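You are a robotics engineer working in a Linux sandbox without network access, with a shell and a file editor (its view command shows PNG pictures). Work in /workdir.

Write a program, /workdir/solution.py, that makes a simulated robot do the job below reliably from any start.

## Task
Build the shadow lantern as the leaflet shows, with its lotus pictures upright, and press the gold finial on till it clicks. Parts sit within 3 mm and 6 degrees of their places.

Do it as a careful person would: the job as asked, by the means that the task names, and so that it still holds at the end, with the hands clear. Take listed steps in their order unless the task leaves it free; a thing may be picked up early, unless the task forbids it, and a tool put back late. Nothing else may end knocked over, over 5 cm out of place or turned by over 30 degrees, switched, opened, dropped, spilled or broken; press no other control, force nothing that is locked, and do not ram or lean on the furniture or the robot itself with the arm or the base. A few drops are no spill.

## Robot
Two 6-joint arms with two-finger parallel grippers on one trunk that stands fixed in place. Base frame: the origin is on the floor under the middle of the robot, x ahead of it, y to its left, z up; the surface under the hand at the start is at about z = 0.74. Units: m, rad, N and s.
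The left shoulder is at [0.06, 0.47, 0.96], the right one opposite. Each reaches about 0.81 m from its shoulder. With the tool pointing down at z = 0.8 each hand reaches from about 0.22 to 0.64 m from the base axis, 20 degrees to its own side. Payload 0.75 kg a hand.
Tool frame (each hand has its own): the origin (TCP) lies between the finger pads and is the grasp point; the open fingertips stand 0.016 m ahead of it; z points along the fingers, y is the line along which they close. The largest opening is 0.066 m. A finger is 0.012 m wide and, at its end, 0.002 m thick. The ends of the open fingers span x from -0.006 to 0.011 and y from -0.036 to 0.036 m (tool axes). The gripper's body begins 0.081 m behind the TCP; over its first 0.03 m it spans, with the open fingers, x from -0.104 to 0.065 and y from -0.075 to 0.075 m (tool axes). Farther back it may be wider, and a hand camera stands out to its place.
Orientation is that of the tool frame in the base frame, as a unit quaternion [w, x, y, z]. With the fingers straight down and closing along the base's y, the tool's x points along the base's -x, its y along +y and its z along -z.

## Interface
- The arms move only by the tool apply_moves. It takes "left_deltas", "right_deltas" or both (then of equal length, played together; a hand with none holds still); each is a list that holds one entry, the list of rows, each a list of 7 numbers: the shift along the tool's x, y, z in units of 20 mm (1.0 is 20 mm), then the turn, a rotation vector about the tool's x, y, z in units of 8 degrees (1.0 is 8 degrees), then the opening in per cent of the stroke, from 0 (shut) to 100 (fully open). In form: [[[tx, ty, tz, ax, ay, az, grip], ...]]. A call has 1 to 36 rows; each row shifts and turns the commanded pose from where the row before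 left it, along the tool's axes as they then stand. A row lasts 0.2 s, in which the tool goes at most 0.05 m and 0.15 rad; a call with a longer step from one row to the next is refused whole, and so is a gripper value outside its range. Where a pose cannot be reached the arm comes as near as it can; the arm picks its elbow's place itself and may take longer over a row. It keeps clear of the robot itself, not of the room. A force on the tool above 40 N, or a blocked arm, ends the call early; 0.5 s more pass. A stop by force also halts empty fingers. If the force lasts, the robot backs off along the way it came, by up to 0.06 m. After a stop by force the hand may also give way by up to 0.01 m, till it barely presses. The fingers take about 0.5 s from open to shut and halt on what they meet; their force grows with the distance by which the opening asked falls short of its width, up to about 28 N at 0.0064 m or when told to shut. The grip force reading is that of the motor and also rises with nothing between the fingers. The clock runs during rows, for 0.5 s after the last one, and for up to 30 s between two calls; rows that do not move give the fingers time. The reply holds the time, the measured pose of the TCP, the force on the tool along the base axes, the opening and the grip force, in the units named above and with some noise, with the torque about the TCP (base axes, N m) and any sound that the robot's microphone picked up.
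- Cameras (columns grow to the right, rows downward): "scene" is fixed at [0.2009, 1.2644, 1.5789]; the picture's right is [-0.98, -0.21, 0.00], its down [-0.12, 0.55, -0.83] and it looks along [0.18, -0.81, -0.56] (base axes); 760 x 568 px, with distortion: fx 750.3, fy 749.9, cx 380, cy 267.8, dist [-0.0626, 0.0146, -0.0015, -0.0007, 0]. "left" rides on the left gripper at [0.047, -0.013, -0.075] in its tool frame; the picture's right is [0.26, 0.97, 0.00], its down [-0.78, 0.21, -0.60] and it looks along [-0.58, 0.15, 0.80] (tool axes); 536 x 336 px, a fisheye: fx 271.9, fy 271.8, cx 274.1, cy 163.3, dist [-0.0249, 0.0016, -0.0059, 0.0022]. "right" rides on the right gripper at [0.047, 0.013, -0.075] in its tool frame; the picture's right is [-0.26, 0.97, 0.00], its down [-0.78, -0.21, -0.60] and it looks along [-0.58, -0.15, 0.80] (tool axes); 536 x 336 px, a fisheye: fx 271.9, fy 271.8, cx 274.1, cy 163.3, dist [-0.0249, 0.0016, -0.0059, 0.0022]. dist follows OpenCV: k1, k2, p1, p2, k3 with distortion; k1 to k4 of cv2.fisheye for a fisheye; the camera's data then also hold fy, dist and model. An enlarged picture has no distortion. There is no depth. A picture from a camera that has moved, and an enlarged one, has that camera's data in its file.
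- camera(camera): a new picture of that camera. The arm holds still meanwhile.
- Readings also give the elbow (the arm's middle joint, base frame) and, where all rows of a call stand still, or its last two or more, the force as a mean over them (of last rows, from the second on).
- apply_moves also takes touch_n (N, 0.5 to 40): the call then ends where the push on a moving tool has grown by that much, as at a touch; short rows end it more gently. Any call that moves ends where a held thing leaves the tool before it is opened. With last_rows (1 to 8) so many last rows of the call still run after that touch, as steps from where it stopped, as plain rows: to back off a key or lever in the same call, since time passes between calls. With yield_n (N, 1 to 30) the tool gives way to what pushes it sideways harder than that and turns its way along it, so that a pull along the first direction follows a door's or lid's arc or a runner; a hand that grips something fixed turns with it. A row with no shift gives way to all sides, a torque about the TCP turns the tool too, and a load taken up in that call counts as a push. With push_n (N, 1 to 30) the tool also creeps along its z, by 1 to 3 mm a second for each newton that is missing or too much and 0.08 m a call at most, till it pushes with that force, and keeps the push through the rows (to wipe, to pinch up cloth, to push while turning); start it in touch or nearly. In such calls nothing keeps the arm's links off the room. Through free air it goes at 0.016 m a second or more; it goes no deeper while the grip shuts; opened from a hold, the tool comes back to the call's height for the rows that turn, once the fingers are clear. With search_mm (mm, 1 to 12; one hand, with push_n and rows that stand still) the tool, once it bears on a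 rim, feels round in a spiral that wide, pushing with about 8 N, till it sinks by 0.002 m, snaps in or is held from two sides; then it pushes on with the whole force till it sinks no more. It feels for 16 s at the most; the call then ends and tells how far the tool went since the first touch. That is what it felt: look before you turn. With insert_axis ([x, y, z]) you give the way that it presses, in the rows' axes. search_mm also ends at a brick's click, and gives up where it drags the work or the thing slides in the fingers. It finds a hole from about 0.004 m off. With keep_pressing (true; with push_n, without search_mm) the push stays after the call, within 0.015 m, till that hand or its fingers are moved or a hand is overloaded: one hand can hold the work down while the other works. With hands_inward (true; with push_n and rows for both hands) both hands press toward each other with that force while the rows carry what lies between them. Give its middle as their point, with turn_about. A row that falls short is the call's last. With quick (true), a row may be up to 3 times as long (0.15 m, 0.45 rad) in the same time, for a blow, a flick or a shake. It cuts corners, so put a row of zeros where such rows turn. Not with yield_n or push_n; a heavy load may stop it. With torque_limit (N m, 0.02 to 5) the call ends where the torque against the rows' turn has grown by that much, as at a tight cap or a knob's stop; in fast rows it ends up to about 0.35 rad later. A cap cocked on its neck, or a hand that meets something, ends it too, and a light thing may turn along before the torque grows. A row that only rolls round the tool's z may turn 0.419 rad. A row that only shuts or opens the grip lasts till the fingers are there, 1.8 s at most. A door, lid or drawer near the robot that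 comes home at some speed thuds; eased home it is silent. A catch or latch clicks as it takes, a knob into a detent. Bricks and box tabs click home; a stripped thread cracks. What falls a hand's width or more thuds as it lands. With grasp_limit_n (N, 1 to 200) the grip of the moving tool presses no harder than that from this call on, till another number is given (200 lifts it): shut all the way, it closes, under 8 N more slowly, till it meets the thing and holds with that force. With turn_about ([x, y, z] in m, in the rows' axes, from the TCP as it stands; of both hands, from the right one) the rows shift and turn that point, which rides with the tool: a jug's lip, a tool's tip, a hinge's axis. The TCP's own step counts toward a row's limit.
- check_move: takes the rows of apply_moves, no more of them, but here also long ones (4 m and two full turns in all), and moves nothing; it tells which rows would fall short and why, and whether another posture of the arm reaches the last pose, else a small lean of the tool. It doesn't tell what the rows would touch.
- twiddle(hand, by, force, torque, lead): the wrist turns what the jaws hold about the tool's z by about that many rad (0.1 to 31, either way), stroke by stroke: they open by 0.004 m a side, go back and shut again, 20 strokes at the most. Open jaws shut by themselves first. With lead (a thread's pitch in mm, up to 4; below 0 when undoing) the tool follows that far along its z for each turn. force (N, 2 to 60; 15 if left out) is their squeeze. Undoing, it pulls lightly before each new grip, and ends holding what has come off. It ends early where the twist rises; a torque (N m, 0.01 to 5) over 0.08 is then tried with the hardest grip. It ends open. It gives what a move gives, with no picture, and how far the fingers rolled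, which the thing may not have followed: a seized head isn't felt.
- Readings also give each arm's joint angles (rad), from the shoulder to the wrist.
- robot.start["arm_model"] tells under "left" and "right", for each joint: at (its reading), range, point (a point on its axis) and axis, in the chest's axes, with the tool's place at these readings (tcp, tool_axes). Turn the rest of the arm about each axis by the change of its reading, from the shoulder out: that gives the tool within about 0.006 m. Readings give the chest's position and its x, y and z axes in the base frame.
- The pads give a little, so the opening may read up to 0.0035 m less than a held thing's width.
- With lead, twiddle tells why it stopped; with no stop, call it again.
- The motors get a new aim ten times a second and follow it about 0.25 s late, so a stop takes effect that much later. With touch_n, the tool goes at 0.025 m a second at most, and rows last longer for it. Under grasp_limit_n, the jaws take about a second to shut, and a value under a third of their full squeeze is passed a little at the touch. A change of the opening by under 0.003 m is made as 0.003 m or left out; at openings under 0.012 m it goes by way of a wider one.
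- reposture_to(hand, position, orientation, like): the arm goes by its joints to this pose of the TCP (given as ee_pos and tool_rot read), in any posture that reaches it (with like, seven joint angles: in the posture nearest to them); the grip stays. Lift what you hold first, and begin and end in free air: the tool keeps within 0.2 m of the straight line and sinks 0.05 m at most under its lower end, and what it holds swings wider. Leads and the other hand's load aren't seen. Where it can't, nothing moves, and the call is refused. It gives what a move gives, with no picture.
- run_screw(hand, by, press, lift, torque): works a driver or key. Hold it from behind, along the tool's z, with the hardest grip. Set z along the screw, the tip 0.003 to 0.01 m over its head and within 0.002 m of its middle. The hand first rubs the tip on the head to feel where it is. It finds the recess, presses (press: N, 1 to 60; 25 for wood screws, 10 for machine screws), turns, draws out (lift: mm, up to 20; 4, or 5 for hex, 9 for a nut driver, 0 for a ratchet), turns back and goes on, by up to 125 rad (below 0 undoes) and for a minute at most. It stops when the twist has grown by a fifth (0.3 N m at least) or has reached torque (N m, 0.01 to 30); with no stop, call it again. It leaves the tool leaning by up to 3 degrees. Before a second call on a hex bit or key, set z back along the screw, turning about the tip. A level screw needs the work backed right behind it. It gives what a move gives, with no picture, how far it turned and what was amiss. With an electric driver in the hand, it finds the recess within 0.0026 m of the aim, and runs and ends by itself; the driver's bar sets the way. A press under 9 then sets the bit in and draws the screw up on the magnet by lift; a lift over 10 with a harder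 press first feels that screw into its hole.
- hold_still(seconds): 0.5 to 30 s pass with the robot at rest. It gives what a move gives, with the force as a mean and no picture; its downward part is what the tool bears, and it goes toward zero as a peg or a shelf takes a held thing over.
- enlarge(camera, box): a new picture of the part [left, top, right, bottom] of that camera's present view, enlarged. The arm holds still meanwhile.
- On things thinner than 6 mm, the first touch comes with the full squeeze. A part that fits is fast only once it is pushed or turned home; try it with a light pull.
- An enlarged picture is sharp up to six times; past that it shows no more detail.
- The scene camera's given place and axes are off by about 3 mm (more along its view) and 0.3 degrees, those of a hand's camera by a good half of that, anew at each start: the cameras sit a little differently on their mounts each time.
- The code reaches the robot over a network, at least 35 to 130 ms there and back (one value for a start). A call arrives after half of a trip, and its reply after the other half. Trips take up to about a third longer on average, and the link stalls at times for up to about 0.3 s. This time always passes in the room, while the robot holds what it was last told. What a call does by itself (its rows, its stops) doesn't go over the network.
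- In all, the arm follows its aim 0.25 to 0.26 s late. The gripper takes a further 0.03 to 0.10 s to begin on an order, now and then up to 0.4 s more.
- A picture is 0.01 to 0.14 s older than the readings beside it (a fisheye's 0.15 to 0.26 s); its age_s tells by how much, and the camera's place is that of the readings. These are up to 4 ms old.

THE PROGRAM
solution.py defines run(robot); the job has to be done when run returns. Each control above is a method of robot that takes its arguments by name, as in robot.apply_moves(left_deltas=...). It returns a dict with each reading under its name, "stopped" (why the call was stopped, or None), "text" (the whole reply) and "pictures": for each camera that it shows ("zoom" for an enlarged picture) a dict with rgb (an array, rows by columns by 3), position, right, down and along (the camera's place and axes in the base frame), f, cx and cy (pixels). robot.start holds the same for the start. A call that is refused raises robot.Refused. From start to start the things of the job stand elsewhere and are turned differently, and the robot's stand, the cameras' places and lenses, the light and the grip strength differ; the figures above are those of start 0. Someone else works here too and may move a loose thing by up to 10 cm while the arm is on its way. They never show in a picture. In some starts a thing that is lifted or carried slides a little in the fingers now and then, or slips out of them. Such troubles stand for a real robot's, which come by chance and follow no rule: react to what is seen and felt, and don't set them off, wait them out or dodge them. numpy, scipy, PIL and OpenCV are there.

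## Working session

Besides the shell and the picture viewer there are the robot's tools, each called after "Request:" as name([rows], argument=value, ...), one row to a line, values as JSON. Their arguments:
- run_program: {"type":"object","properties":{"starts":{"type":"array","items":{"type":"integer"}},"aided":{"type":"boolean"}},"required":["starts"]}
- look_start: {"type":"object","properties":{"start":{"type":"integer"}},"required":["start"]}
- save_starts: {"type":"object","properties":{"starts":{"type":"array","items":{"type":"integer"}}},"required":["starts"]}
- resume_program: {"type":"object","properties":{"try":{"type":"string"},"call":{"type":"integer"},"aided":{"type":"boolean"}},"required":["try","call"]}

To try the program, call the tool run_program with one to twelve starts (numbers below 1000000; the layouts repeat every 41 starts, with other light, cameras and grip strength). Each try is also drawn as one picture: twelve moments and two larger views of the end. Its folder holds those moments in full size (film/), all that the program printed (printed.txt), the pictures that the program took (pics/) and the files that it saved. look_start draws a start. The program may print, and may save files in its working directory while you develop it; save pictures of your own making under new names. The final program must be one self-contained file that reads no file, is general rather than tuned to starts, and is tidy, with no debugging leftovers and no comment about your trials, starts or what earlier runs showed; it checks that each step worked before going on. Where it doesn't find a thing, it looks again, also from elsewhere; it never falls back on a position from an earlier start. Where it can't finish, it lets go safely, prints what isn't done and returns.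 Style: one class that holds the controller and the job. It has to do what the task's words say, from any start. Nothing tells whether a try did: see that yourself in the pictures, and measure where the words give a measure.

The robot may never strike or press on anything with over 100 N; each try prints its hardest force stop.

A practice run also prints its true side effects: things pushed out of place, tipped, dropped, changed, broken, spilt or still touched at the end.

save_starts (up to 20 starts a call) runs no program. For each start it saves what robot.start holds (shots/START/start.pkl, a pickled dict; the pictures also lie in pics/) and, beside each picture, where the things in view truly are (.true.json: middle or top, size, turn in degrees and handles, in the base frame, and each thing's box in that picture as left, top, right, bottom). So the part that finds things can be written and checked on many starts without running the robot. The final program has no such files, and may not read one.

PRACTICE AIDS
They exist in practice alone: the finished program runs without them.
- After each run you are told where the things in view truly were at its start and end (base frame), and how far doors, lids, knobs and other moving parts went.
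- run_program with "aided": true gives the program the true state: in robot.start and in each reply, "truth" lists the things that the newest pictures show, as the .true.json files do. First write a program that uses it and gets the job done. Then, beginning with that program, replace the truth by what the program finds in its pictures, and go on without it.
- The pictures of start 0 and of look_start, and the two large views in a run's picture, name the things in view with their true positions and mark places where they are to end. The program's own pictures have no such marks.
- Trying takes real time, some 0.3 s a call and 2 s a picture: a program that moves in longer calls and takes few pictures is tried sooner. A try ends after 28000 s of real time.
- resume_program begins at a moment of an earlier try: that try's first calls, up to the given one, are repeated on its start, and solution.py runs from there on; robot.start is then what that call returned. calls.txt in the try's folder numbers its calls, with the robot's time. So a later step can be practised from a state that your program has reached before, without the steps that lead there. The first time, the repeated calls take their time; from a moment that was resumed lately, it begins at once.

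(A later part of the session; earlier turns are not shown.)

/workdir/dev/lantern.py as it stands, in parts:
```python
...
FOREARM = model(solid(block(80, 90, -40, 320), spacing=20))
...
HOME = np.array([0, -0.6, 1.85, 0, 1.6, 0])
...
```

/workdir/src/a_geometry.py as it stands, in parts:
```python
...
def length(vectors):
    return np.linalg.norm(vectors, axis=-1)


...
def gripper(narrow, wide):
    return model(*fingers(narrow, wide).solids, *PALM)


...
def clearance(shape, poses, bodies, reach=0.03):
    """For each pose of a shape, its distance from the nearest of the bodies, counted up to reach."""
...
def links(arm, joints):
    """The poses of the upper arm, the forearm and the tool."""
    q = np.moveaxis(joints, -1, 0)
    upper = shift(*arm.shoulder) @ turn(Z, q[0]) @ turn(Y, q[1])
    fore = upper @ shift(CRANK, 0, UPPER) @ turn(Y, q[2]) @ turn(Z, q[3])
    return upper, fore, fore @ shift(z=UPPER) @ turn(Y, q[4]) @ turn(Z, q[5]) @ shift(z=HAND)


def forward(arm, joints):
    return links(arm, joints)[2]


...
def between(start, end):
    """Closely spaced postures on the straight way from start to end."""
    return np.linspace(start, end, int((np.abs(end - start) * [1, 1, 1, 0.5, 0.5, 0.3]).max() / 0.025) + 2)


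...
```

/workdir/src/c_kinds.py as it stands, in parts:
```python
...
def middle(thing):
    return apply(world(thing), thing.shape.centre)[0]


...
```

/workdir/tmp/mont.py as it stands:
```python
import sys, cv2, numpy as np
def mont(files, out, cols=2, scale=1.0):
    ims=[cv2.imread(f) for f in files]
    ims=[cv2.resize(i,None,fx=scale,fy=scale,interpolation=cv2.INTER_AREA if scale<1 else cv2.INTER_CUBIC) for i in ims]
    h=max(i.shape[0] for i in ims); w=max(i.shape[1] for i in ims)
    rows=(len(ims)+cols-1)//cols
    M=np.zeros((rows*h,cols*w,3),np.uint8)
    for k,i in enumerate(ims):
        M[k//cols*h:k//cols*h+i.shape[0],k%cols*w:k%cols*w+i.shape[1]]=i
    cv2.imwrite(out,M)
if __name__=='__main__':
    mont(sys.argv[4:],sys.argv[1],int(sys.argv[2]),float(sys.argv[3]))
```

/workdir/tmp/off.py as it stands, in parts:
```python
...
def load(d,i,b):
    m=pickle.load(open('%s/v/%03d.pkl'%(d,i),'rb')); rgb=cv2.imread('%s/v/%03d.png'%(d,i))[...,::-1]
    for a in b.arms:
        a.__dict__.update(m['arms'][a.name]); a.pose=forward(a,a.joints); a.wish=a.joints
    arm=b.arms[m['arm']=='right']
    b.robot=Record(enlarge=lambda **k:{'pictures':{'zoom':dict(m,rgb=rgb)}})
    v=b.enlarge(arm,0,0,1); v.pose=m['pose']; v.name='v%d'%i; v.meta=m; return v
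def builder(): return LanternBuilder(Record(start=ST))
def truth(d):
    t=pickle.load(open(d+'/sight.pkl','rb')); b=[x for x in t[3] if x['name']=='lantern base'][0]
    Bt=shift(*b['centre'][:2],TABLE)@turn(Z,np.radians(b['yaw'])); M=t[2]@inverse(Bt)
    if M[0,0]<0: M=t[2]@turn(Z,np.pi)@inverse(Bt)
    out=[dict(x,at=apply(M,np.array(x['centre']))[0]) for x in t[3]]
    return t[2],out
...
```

```bash
cd /workdir; grep -v -E "follow|enlarge|vantage|route|adjust" runs/031_start3/log.txt | cut -c1-200 | head -120; ls runs/031_start3/o | head -100
```

```text
    1 #1   synchronise left -> None aim-read [  0.2  -7.7 -20.1  -0.5   3.4   0.1] 
    3 #3   synchronise right -> None aim-read [  0.5  -6.4 -18.8   0.7   5.2   0.4] 
    5 #4   > calibrate
    8 #6    locate [v0] [trial] -> 0.76  
    8 #6    locate [v0] [trial] -> 0.946  
    8 #6    locate [v0] [trial] -> 0.108  
    8 #6    locate [v0] [trial] -> 0.0802  
   12 #8    locate [v1] [trial] -> 0.87  
   15 #10   locate [v2] [trial] -> 1  
   19 #12   locate [v3] [trial] -> 0.999  
   24 #14   locate [v4] [trial] -> 1  
   27 #16   locate [v5] [trial] -> 0.99  
   32 #18   locate [v6] [trial] -> 0.876  
   37 #21   locate [v7] [trial] -> 0.987  
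   42 #23   locate [v8] [trial] -> 0.882  
   46 #25   locate [v9] [trial] -> 0.894  
   49 #27   locate [v10] [trial] -> 0.898  
   53 #29   locate [v11] [trial] -> 0.993  
   57 #31   locate [v12] [trial] -> 0.887  
   60 #33   locate [v13] [trial] -> 0.93  
   64 #34  CHECKPOINT 
   64 #34  calibrate -> None TRUE [([0.397, 0.012, 0.799], -63.0)] cpu 7.1
   64 #34  > take_stock
   64 #34   > overview
  103 #66   overview -> list20  cpu 1.6
  104 #66    locate list5 [leaflet] -> 0.542  
  104 #66    locate list5 [leaflet] -> 0.535  
  104 #66   find_leaflet list20 -> True [635.9  57.4 739.9] ax[-0.1  0.2] cpu 0.5
  108 #66    locate list7 list5 -> 0.251  cpu 1.8
  113 #66    locate list8 list5 -> 0.636  cpu 2.1
  115 #66    locate [v30,v25,v24,v32] list5 -> 0.00335  cpu 1.1
  116 #66   find_board list20 post -> True  cpu 5.5
  123 #66    locate list7 list5 -> 0.671  cpu 2.4
  125 #66    locate [v30,v25,v24,v32] list5 -> 0.066  cpu 1.1
  126 #66   find_board list20 panel -> True  cpu 3.9
  138 #70    locate [v34,v35] [roof 1] -> 0.977  
  138 #70   examine left roof 1 -> True [295.  413.1 749.4] ax[-0.1  0.1] mine-true [-1.   4.2 -0.1] tilt 0 
  149 #75    locate [v36,v37] [drum 1] -> 0.541  
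  149 #75   examine right drum 1 -> False [ 534. -324.  740.] ax[0. 0.] mine-true [11.  1. -5.] tilt 12 cpu 0.6
  158 #80    locate [v38,v39] [drum 1] -> 0.0174  
  158 #80   examine left drum 1 -> False [390. 232. 750.] ax[0. 0.] mine-true [-133.  557.    5.] tilt 12 cpu 0.8
  171 #85    locate [v40,v41] [drum 1] -> 0.0383  
  171 #85   examine right drum 1 -> False [ 438. -232.  750.] ax[0. 0.] mine-true [-85.  93.   5.] tilt 12 cpu 0.7
  183 #90    locate [v42,v43] [tea light 1] -> 0.872  
  183 #90   examine left tea light 1 -> True [230.8  -0.3 740.5] ax[0.  0.1] mine-true [3.8 3.7 0. ] tilt 0 cpu 0.6
  192 #95    locate [v44,v45] [tea light 2] -> 0.99  
  192 #95   examine right tea light 2 -> True [ 291.7 -394.1  751.1] ax[-0.3  0.2] mine-true [7.6 3.  1.6] tilt 0 cpu 0.6
  203 #100   locate [v46,v47] [finial 1] -> 0.906  
  203 #100  examine left finial 1 -> True [391.9 237.3 760.7] ax[ 40.2 -40.8] mine-true [0.8 5.2 0.1] tilt 90 cpu 1.4
  203 #100  > overview
  246 #132  overview -> list20  cpu 2.0
  253 #136   locate [v68,v69] [drum 1] -> 0.526  
  253 #136  examine right drum 1 -> False [ 534. -320.  740.] ax[0. 0.] mine-true [11.  5. -5.] tilt 12 cpu 0.5
  262 #140   locate [v70,v71] [drum 1] -> 0.062  
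  262 #140  examine right drum 1 -> False [ 434. -204.  750.] ax[0. 0.] mine-true [-89. 121.   5.] tilt 12 cpu 0.7
  270 #144   locate [v72,v73] [drum 1] -> 0.048  
  270 #144  examine right drum 1 -> False [ 434. -324.  750.] ax[0. 0.] mine-true [-89.   1.   5.] tilt 12 cpu 0.7
  270 #144  > overview
  310 #176  overview -> list20  cpu 1.9
  317 #180   locate [v94,v95] [drum 1] -> 0.514  
  317 #180  examine right drum 1 -> False [ 534. -320.  740.] ax[0. 0.] mine-true [11.  5. -5.] tilt 12 cpu 0.6
  327 #185   locate [v96,v97] [drum 1] -> 0.0568  
  327 #185  examine right drum 1 -> False [ 434. -224.  750.] ax[0. 0.] mine-true [-89. 101.   5.] tilt 12 cpu 0.7
  335 #189   locate [v98,v99] [drum 1] -> 0.0652  
  335 #189  examine right drum 1 -> False [ 430. -332.  750.] ax[0. 0.] mine-true [-93.  -7.   5.] tilt 12 cpu 0.6
  335 #189  > overview
  376 #221  overview -> list20  cpu 1.7
  383 #225   locate [v120,v121] [drum 1] -> 0.548  
  383 #225  examine right drum 1 -> False [ 534. -324.  740.] ax[0. 0.] mine-true [11.  1. -5.] tilt 12 cpu 0.5
  391 #229   locate [v122,v123] [drum 1] -> 0.0429  
  391 #229  examine right drum 1 -> False [ 434. -232.  750.] ax[0. 0.] mine-true [-89.  93.   5.] tilt 12 cpu 0.6
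  398 #233   locate [v124,v125] [drum 1] -> 0.0481  
  398 #233  examine right drum 1 -> False [ 430. -352.  750.] ax[0. 0.] mine-true [-93. -27.   5.] tilt 12 cpu 0.7
  398 #233 ! take_stock LookupError not everything was found on the table
  398 #233 Traceback (most recent call last):
  File "/workdir/dev/hooks.py", line 113, in run
    try: go(b)
         ~~^^^
  File "/workdir/dev/lantern.py", line 1475, in run
    self.take_stock()
    ~~~~~~~~~~~~~~~^^
  File "/workdir/dev/hooks.py", line 25, in g
    try: r=f(self,*a,**k)
           ~^^^^^^^^^^^^^
  File "/workdir/dev/lantern.py", line 1135, in take_stock
    raise LookupError("not everything was found on the table")
LookupError: not everything was found on the table

  398 #233 END {'calls': 233, 'views': 126, 'robot_s': 347.1768057346344} cpu 37 rss 687
v0_trial_locate.jpg
v10_trial_locate.jpg
v11_trial_locate.jpg
v121_drum1_locate.jpg
v123_drum1_locate.jpg
v125_drum1_locate.jpg
v12_trial_locate.jpg
v13_trial_locate.jpg
v1_trial_locate.jpg
v24_panelboard_locate.jpg
v24_postboard_locate.jpg
v26_postboard_locate.jpg
v2_trial_locate.jpg
v31_leaflet_locate.jpg
v32_panelboard_locate.jpg
v32_postboard_locate.jpg
v35_roof1_locate.jpg
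v37_drum1_locate.jpg
v39_drum1_locate.jpg
v3_trial_locate.jpg
v41_drum1_locate.jpg
v43_tealight1_locate.jpg
v45_tealight2_locate.jpg
v47_finial1_locate.jpg
v4_trial_locate.jpg
v5_trial_locate.jpg
v69_drum1_locate.jpg
v6_trial_locate.jpg
v71_drum1_locate.jpg
v73_drum1_locate.jpg
v7_trial_locate.jpg
v8_trial_locate.jpg
v95_drum1_locate.jpg
v97_drum1_locate.jpg
v99_drum1_locate.jpg
v9_trial_locate.jpg
```

```bash
cd /workdir; ls runs/031_start6/o | grep drum; python3 tmp/mont.py tmp/m.png 1 1 runs/031_start3/o/v37_drum1_locate.jpg runs/031_start3/o/v121_drum1_locate.jpg; grep -v -E "follow|enlarge|vantage|route|adjust" runs/031_start6/log.txt | cut -c1-200 | grep -E "drum|board" | head -30
```

```text
v109_drum1_locate.jpg
v111_drum1_locate.jpg
v113_drum1_locate.jpg
v77_drum1_locate.jpg
v79_drum1_locate.jpg
v81_drum1_locate.jpg
  114 #67   find_board list20 post -> True  cpu 5.4
  119 #67   find_board list20 panel -> False  cpu 3.3
  171 #99   find_board list40 panel -> False  cpu 4.1
  218 #131  find_board list40 panel -> True  cpu 4.4
  236 #139   locate [v76,v77] [drum 1] -> 0.292  
  236 #139  examine left drum 1 -> False [258.  36. 750.] ax[0. 0.] mine-true [4. 3. 4.] tilt 15 cpu 0.5
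  244 #144   locate [v78,v79] [drum 1] -> 0.0163  
  244 #144  examine right drum 1 -> False [ 210. -516.  740.] ax[0. 0.] mine-true [ -44. -549.   -6.] tilt 15 cpu 0.5
  251 #148   locate [v80,v81] [drum 1] -> 0.0607  
  251 #148  examine right drum 1 -> False [ 482. -188.  750.] ax[0. 0.] mine-true [ 228. -221.    4.] tilt 15 cpu 0.6
  327 #197   locate [v108,v109] [drum 1] -> 0.352  
  327 #197  examine left drum 1 -> False [258.  36. 750.] ax[0. 0.] mine-true [4. 3. 4.] tilt 15 
  336 #202   locate [v110,v111] [drum 1] -> 0.0324  
  336 #202  examine right drum 1 -> False [ 210. -508.  740.] ax[0. 0.] mine-true [ -44. -541.   -6.] tilt 15 cpu 0.5
  346 #207   locate [v112,v113] [drum 1] -> 0.276  
  346 #207  examine left drum 1 -> False [626. 304. 740.] ax[0. 0.] mine-true [372. 271.  -6.] tilt 15 cpu 0.8
```

View /workdir/tmp/m.png

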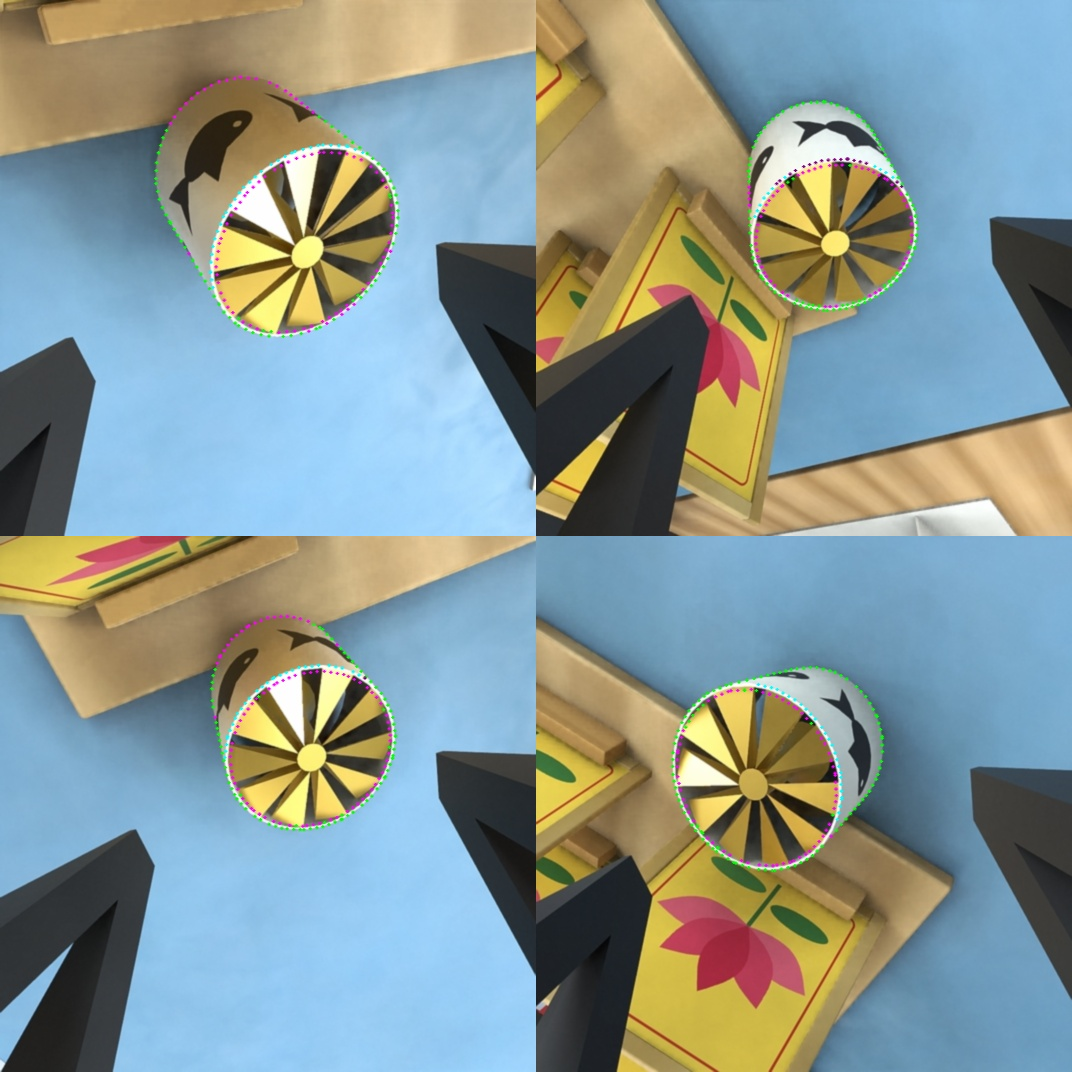

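```bash
cd /workdir; python3 tmp/mont.py tmp/m.png 1 1 runs/031_start6/o/v77_drum1_locate.jpg runs/031_start6/o/v109_drum1_locate.jpg
```

```text
(no output)
```

View /workdir/tmp/m.png

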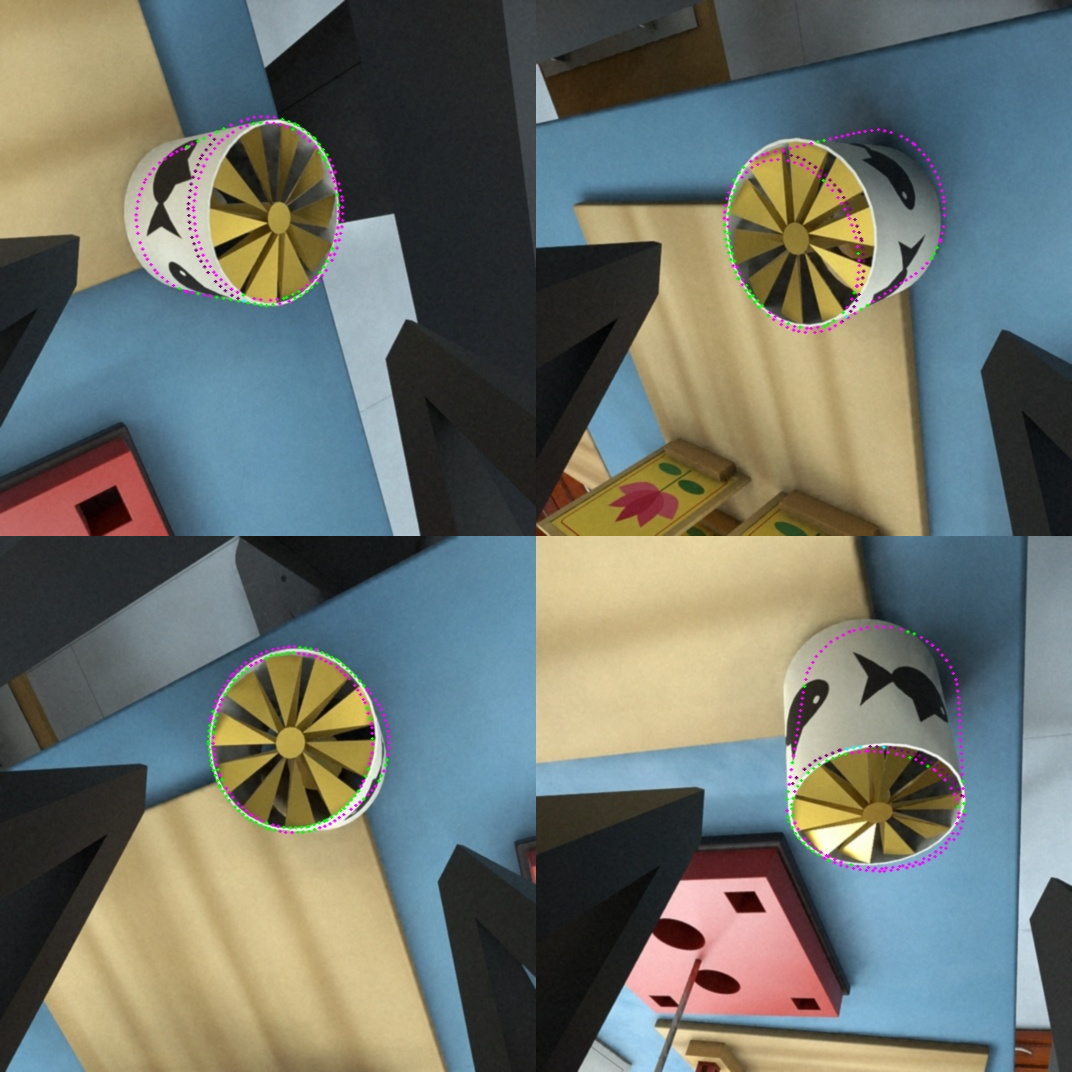

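```bash
cd /workdir; ls runs/031_start3 | head -20; python3 - <<'E'
import pickle,glob,numpy as np
for s in (0,2,3,4,5,6):
    prev={}
    for f in sorted(glob.glob('runs/031_start%d/v/*.pkl'%s)):
        m=pickle.load(open(f,'rb'))
        for t in m['truth'] or []:
            if t['name'] in('lantern base',) or 'board' in t['name']:
                c=np.array(t['centre'][:2]); 
                p=prev.get(t['name'])
                if p is None or np.abs(c-p[0]).max()>.0025 or abs(t['yaw']-p[1])>1.5:
                    if p is not None: print(s,f[-7:-4],'call',m['call'],t['name'],p,'->',c,t['yaw'])
                    prev[t['name']]=(c,t['yaw'])
E
```

```text
calls.txt
ck
film
film.png
log.txt
moves.pkl
o
pics
printed.txt
sight.pkl
solution.py
v
0 159 call 480 lantern base (array([0.442, 0.119]), -97.0) -> [0.443 0.115] -100.0
2 219 call 537 lantern panel board (array([ 0.386, -0.183]), -89.0) -> [ 0.391 -0.182] -88.0
3 042 call 88 lantern base (array([0.397, 0.012]), -63.0) -> [ 0.44  -0.016] -61.0
4 091 call 271 lantern base (array([0.465, 0.015]), -97.0) -> [0.466 0.012] -98.0
4 096 call 286 lantern base (array([0.466, 0.012]), -98.0) -> [0.467 0.008] -99.0
4 167 call 572 lantern base (array([0.467, 0.008]), -99.0) -> [0.459 0.04 ] -92.0
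```

```bash
cd /workdir; grep -E "#(8[4-9]|90) " runs/031_start3/log.txt | cut -c1-200; sed -n 80,92p runs/031_start3/calls.txt | cut -c1-200; cat runs/031_start3/printed.txt | tail -20; python3 tmp/mont.py tmp/m.png 4 0.5 runs/031_start3/v/03[89].png runs/031_start3/v/04[0-5].png
```

```text
  169 #84     follow right a(30, 6) -> None dq [-2.9  1.4  9.3  3.8  3.3  6.6] e [ 2.3 -0.1  2. ] w 66.0 F [-4.6 -6.7  0.1] ++--+- 
  169 #84    vantage right a(8, 3) -> True  
  170 #85    enlarge right 174 -> v41 f 583 
  171 #85    locate [v40,v41] [drum 1] -> 0.0383  
  171 #85   examine right drum 1 -> False [ 438. -232.  750.] ax[0. 0.] mine-true [-85.  93.   5.] tilt 12 cpu 0.7
  171 #85   route right [0.0, -0.6, 1.85, 0.0, 1.6, 0.0] -> [[0.92, 0.73, 1.0, -0.68, 1.66, -2.22],[0.0, -0.6, 1.85, 0.0, 1.6, 0.0]]  
  175 #86   follow right a(33, 6) -> None dq [-5.6 -3.5 -7.7 -5.3 -0.4  4.5] e [1.3 0.2 1.8] w 66.0 F [ 1.9 -0.1  3. ] --++-+ 
  178 #87     follow left a(17, 6) -> None dq [-0.9  2.8 11.   2.9 -2.8  0.5] e [ 1.  -2.5  1.8] w 66.0 F [-2.5  7.3 -0.1] -+---+ 
  178 #87    vantage left a(8, 3) -> True  
  178 #88    enlarge left 182 -> v42 f 667 
  182 #89     follow left a(24, 6) -> None dq [ 0.4 -2.7  4.6  2.5  0.2  0.6] e [ 0.4 -1.5  2.7] w 66.0 F [-1.6  3.5  0.6] ++--+- 
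  182 #89    vantage left a(8, 3) -> True  
  182 #90    enlarge left 204 -> v43 f 770 
  183 #90    locate [v42,v43] [tea light 1] -> 0.872  
  183 #90   examine left tea light 1 -> True [230.8  -0.3 740.5] ax[0.  0.1] mine-true [3.8 3.7 0. ] tilt 0 cpu 0.6
80 189.8 s enlarge
81 194.8 s apply_moves
82 198.4 s apply_moves
83 198.6 s enlarge
84 205.8 s apply_moves
85 205.9 s enlarge
86 213.6 s apply_moves
87 218.1 s apply_moves
88 218.2 s enlarge
89 224.2 s apply_moves
90 224.3 s enlarge
91 229.0 s apply_moves
92 232.4 s apply_moves
tock()
    ~~~~~~~~~~~~~~~^^
  File "/workdir/dev/hooks.py", line 25, in g
    try: r=f(self,*a,**k)
           ~^^^^^^^^^^^^^
  File "/workdir/dev/lantern.py", line 1135, in take_stock
    raise LookupError("not everything was found on the table")
LookupError: not everything was found on the table
```

View /workdir/runs/031_start3/film.png

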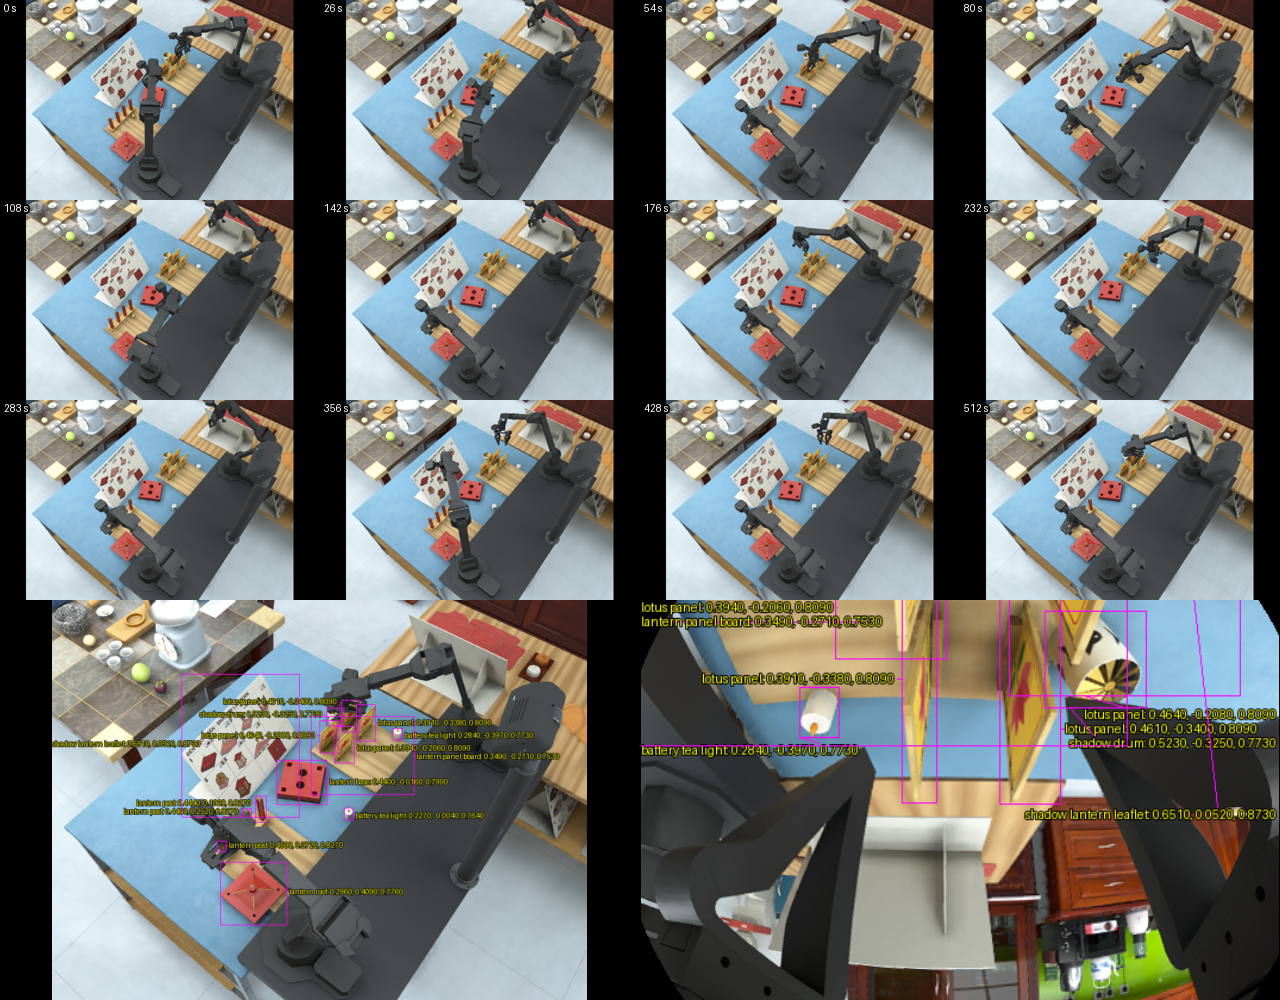

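```bash
cd /workdir/tmp; cat > a1.py <<'E'
from off import *
d='/workdir/runs/031_start3'
b=builder(); B,T=truth(d); b.base.pose=B
m=pickle.load(open(d+'/v/042.pkl','rb')); m0=pickle.load(open(d+'/v/041.pkl','rb'))
for name,qs in (('left',[m0['arms']['left']['joints'],m['arms']['left']['joints']]),('right',[m0['arms']['right']['joints'],np.array([0.92, 0.73, 1.0, -0.68, 1.66, -2.22]),HOME])):
    arm=b.arms[name=='right']; Q=np.vstack([between(*l) for l in zip(qs,qs[1:])]); u,f,t=links(arm,Q)
    g=clearance(gripper(66,66),t,[b.base],.3); g2=clearance(FOREARM,f,[b.base],.3)
    print(name,'hand gap',g.min()*1e3,'fore',g2.min()*1e3,'tcp dist',length(t[:,:3,3]-middle(b.base)).min()*1e3,t[-1,:3,3]*1e3)
# nearest TCP distance to base before that
best=9
for i in range(42):
    m=pickle.load(open(d+'/v/%03d.pkl'%i,'rb'))
    for a in b.arms:
        x=length(forward(a,m['arms'][a.name]['joints'])[:3,3]-middle(b.base)); 
        if x<best: best=x; print(i,a.name,x*1e3)
E
python3 a1.py
```

```text
left hand gap 47.75606899217426 fore 113.31048699898282 tcp dist 155.3754896739757 [245.9   9.1 861.8]
right hand gap 44.564721014186155 fore 93.07292340966114 tcp dist 185.4689501335143 [ 282.3 -470.  1144.5]
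0 left 253.80530118585264
1 left 194.73556853303643
4 left 172.317702130763
39 left 159.44758036260936
```

```bash
cd /workdir; grep -v -E "enlarge|vantage|route|adjust" runs/031_start2/log.txt | awk '{n=substr($2,2)+0; if (n>=470 && n<=560) print}' | cut -c1-190 | grep -v -E "^ *[0-9]+ #[0-9]+ +follow .* a\([0-9]{2}" | head -90
```

```text
  869 #491     overview -> list20  cpu 1.7
  877 #495      locate [v193,v194] [panel 3] -> 0.16  
  877 #495     examine right panel 3 -> False [ 182.  -441.   741.9] ax[  0.  -57.3] mine-true [-255.  -252.   -67.1] tilt 4 cpu 2.4
  879 #496       follow right a(9, 6) -> None dq [ 3.   7.2  9.6  2.6 -5.   7.3] e [ 1.8  0.2 -0.6] w 66.0 F [-4.8 -2.3  0. ] -+-+-- 
  884 #499      locate [v195,v196] [panel 3] -> 0.0993  
  884 #499     examine right panel 3 -> False [ 438.  -213.   751.9] ax[  0.  -57.3] mine-true [  1.  -24.  -57.1] tilt 4 cpu 0.6
  884 #499     > overview
  885 #500       follow left a(7, 6) -> None dq [-3.2 11.6  1.5  2.7 -0.3 -5.2] e [ 2.5 -0.8 -2. ] w 32.3 F [-2.2 -1.8 -3.1] ++--++ 
  923 #531     overview -> list20  cpu 1.5
  930 #535      locate [v217,v218] [panel 3] -> 0.141  
  930 #535     examine right panel 3 -> False [ 182.  -441.   741.9] ax[  0.  -57.3] mine-true [-255.  -252.   -67.1] tilt 4 cpu 1.4
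  937 #539      locate [v219,v220] [panel 3] -> 0.351  
  937 #539     examine right panel 3 -> False [ 470.  -221.   751.9] ax[  0.  -57.3] mine-true [ 28.  -34.  -57.1] tilt 4 cpu 0.6
  937 #539    ! take_stock LookupError not everything was found on the table
  937 #539   ! search LookupError not everything was found on the table
  937 #539  ! pick LookupError not everything was found on the table
  937 #539 ! install LookupError not everything was found on the table
  937 #539 Traceback (most recent call last):
  937 #539 END {'calls': 539, 'views': 221, 'robot_s': 848.3708047866821} cpu 80 rss 718
```

```bash
cd /workdir; grep -v -E "enlarge|vantage|route|adjust|follow" runs/031_start2/log.txt | awk '{n=substr($2,2)+0; if (n>=345 && n<=420) print}' | cut -c1-200 | head -60;  grep -E "examine|find_board" runs/031_start2/log.txt | head -14 | cut -c1-150; python3 - <<'E'
import pickle,glob,numpy as np
s=2
for i in (0,60,100,140,160,170):
    m=pickle.load(open('runs/031_start2/v/%03d.pkl'%i,'rb'))
    print(i,m['call'],[(t['centre'],t['yaw'],t['tilt']) for t in m['truth'] if 'panel' in t['name']])
E
```

```text
  654 #348   lower left T[398.5 103.7 878.2] -> True  
  655 #350    locate [v112,v113] [base,post 1,post 2,post 3] -> 0.776  
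  656 #350    locate [v112,v113] [post 4] -> 0.837  
  656 #350     agree post 4 0.83 ['v112', 'v113']
  656 #350     agree base 0.77 ['v112', 'v113']
  656 #350   sight_load left post -> True inhand [  2.3  -0.5 131.5] ax[0.1 0.2] rel [-0.2 -0.4 -0.3] ax[0.1 0.1] base [447.5  45.6 740. ]  yaw -93.37 mine-true [ 1.5 -4.1 -1.3] tilt 0 cpu 0.9
  658 #351   release left -> None w 32.3  
  662 #355    agree post 4 0.82 ['v114', 'v115']
  662 #355  check_seat post 4 post -> [0.82,[-0.29, 0.33, -0.39, -0.93, 3.14, 6.72]] True mine-true [ 1.8 -4.2 -0. ] tilt 0 
  662 #355 CHECKPOINT 
  662 #355 install -> None  cpu 5.5
  662 #355 > install panel
  662 #355  > pick panel 3 panel
  669 #360    locate [v116,v117] [panel 3] -> 0.501  
  669 #360   examine right panel 3 -> False [ 425.8 -251.   749.1] ax[-1.   0.6] mine-true [-6.2 -2.4 -0.9] tilt 2 
  669 #360  ! pick RuntimeError the panel 3 is no longer where it was
  669 #360  PRINT Trying again, since the panel 3 is no longer where it was.
  669 #360  > recover
  671 #362  > pick panel 3 panel
  671 #362   > search panel 3
  685 #372     locate [v121,v122] [panel 3] -> 0  
  685 #372    examine right panel 3 -> False [ 170.  -301.   741.9] ax[  0.  -57.3] mine-true [-261.  -112.   -67.1] tilt 2 cpu 0.6
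  692 #376     locate [v123,v124] [panel 3] -> 0.00581  
  692 #376    examine right panel 3 -> False [ 474.  -277.   741.9] ax[  0.  -57.3] mine-true [-27.  -90.  -67.1] tilt 2 cpu 0.6
  692 #376    > take_stock
  692 #376     > overview
  738 #410     overview -> list20  cpu 1.7
  745 #412      locate [v145] [panel 3] -> 0.333  
  745 #412     examine right panel 3 -> False [ 170.  -521.   741.9] ax[  0.  -57.3] mine-true [-261.  -332.   -67.1] tilt 2 cpu 4.1
  754 #416      locate [v146,v147] [panel 3] -> 0.0417  
  754 #416     examine right panel 3 -> False [ 434.  -109.   751.9] ax[  0.  -57.3] mine-true [  6.  -52.  -57.1] tilt 2 cpu 0.6
  754 #416     > overview
  116 #66   find_board list20 post -> True  cpu 5.8
  120 #66   find_board list20 panel -> True  cpu 4.0
  132 #70   examine left roof 1 -> True [361.9 491.6 749.7] ax[-0.1  0. ] mine-true [ 4.9 -2.4  0.2] tilt 0 cpu 0.5
  142 #75   examine right drum 1 -> True [ 665.9 -235.6  738.2] ax[ 0.1 -0.4] mine-true [-3.  -8.8 -1.8] tilt 0 
  151 #79   examine right tea light 1 -> True [316.7 -10.3 741. ] ax[ 0.5 -0.3] mine-true [-0.2 -3.4  0.5] tilt 0 cpu 0.7
  159 #83   examine right tea light 2 -> True [ 358.8 -235.9  750.8] ax[-0.5  0.2] mine-true [-1.4 -4.9  1.3] tilt 0 cpu 0.8
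  170 #88   examine left finial 1 -> True [360.8 248.3 760.6] ax[-44.4 -36.2] mine-true [ 2.6 -3.4 -0.2] tilt 90 cpu 0.7
  179 #93    examine right tea light 2 -> True [ 358.4 -235.5  750.1] ax[ 0.2 -0.3] mine-true [-1.5 -4.6  0.6] tilt 0 
  247 #130   examine right tea light 1 -> True [316.7 -10.8 740.5] ax[ 0.2 -0. ] mine-true [-0.2 -3.8 -0. ] tilt 0 
  311 #168   examine right drum 1 -> True [ 666.1 -235.1  738. ] ax[ 0.1 -0.3] mine-true [-2.9 -8.2 -2. ] tilt 0 
  388 #210   examine left post 1 -> True [503.  436.  748.3] ax[-0.1 -0.2] mine-true [ 3.8 -4.3 -1.2] tilt 0 
  465 #249   examine left post 2 -> True [494.9 376.1 748.5] ax[0.  0.1] mine-true [ 4.  -4.8 -1. ] tilt 0 
  537 #286   examine left post 3 -> True [487.3 317.6 749.1] ax[-0.1 -0.2] mine-true [ 3.2 -3.7 -0.4] tilt 0 
  607 #324   examine left post 4 -> True [479.5 258.4 749. ] ax[-0.2 -0.3] mine-true [ 3.3 -4.  -0.5] tilt 0 
0 6 [([0.428, -0.116, 0.809], -89.0, 2), ([0.431, -0.248, 0.809], -89.0, 2), ([0.498, -0.114, 0.809], -89.0, 2), ([0.501, -0.246, 0.809], -89.0, 2)]
60 157 [([0.428, -0.116, 0.809], -89.0, 2), ([0.431, -0.248, 0.809], -89.0, 2), ([0.498, -0.114, 0.809], -89.0, 2), ([0.501, -0.246, 0.809], -89.0, 2), ([0.386, -0.183, 0.753], -89.0, 0)]
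100 302 [([0.428, -0.116, 0.809], -89.0, 2), ([0.431, -0.248, 0.809], -89.0, 2), ([0.498, -0.114, 0.809], -89.0, 2), ([0.501, -0.246, 0.809], -89.0, 2), ([0.386, -0.183, 0.753], -89.0, 0)]
140 403 [([0.428, -0.116, 0.809], -89.0, 2), ([0.431, -0.248, 0.809], -89.0, 2), ([0.498, -0.114, 0.809], -89.0, 2), ([0.501, -0.246, 0.809], -89.0, 2), ([0.386, -0.183, 0.753], -89.0, 0)]
160 437 [([0.428, -0.116, 0.809], -89.0, 2), ([0.431, -0.248, 0.809], -89.0, 2), ([0.498, -0.114, 0.809], -89.0, 2), ([0.501, -0.246, 0.809], -89.0, 2)]
170 455 [([0.428, -0.116, 0.809], -89.0, 2), ([0.431, -0.248, 0.809], -89.0, 2), ([0.498, -0.114, 0.809], -89.0, 2), ([0.501, -0.246, 0.809], -89.0, 2), ([0.386, -0.183, 0.753], -89.0, 0)]
```

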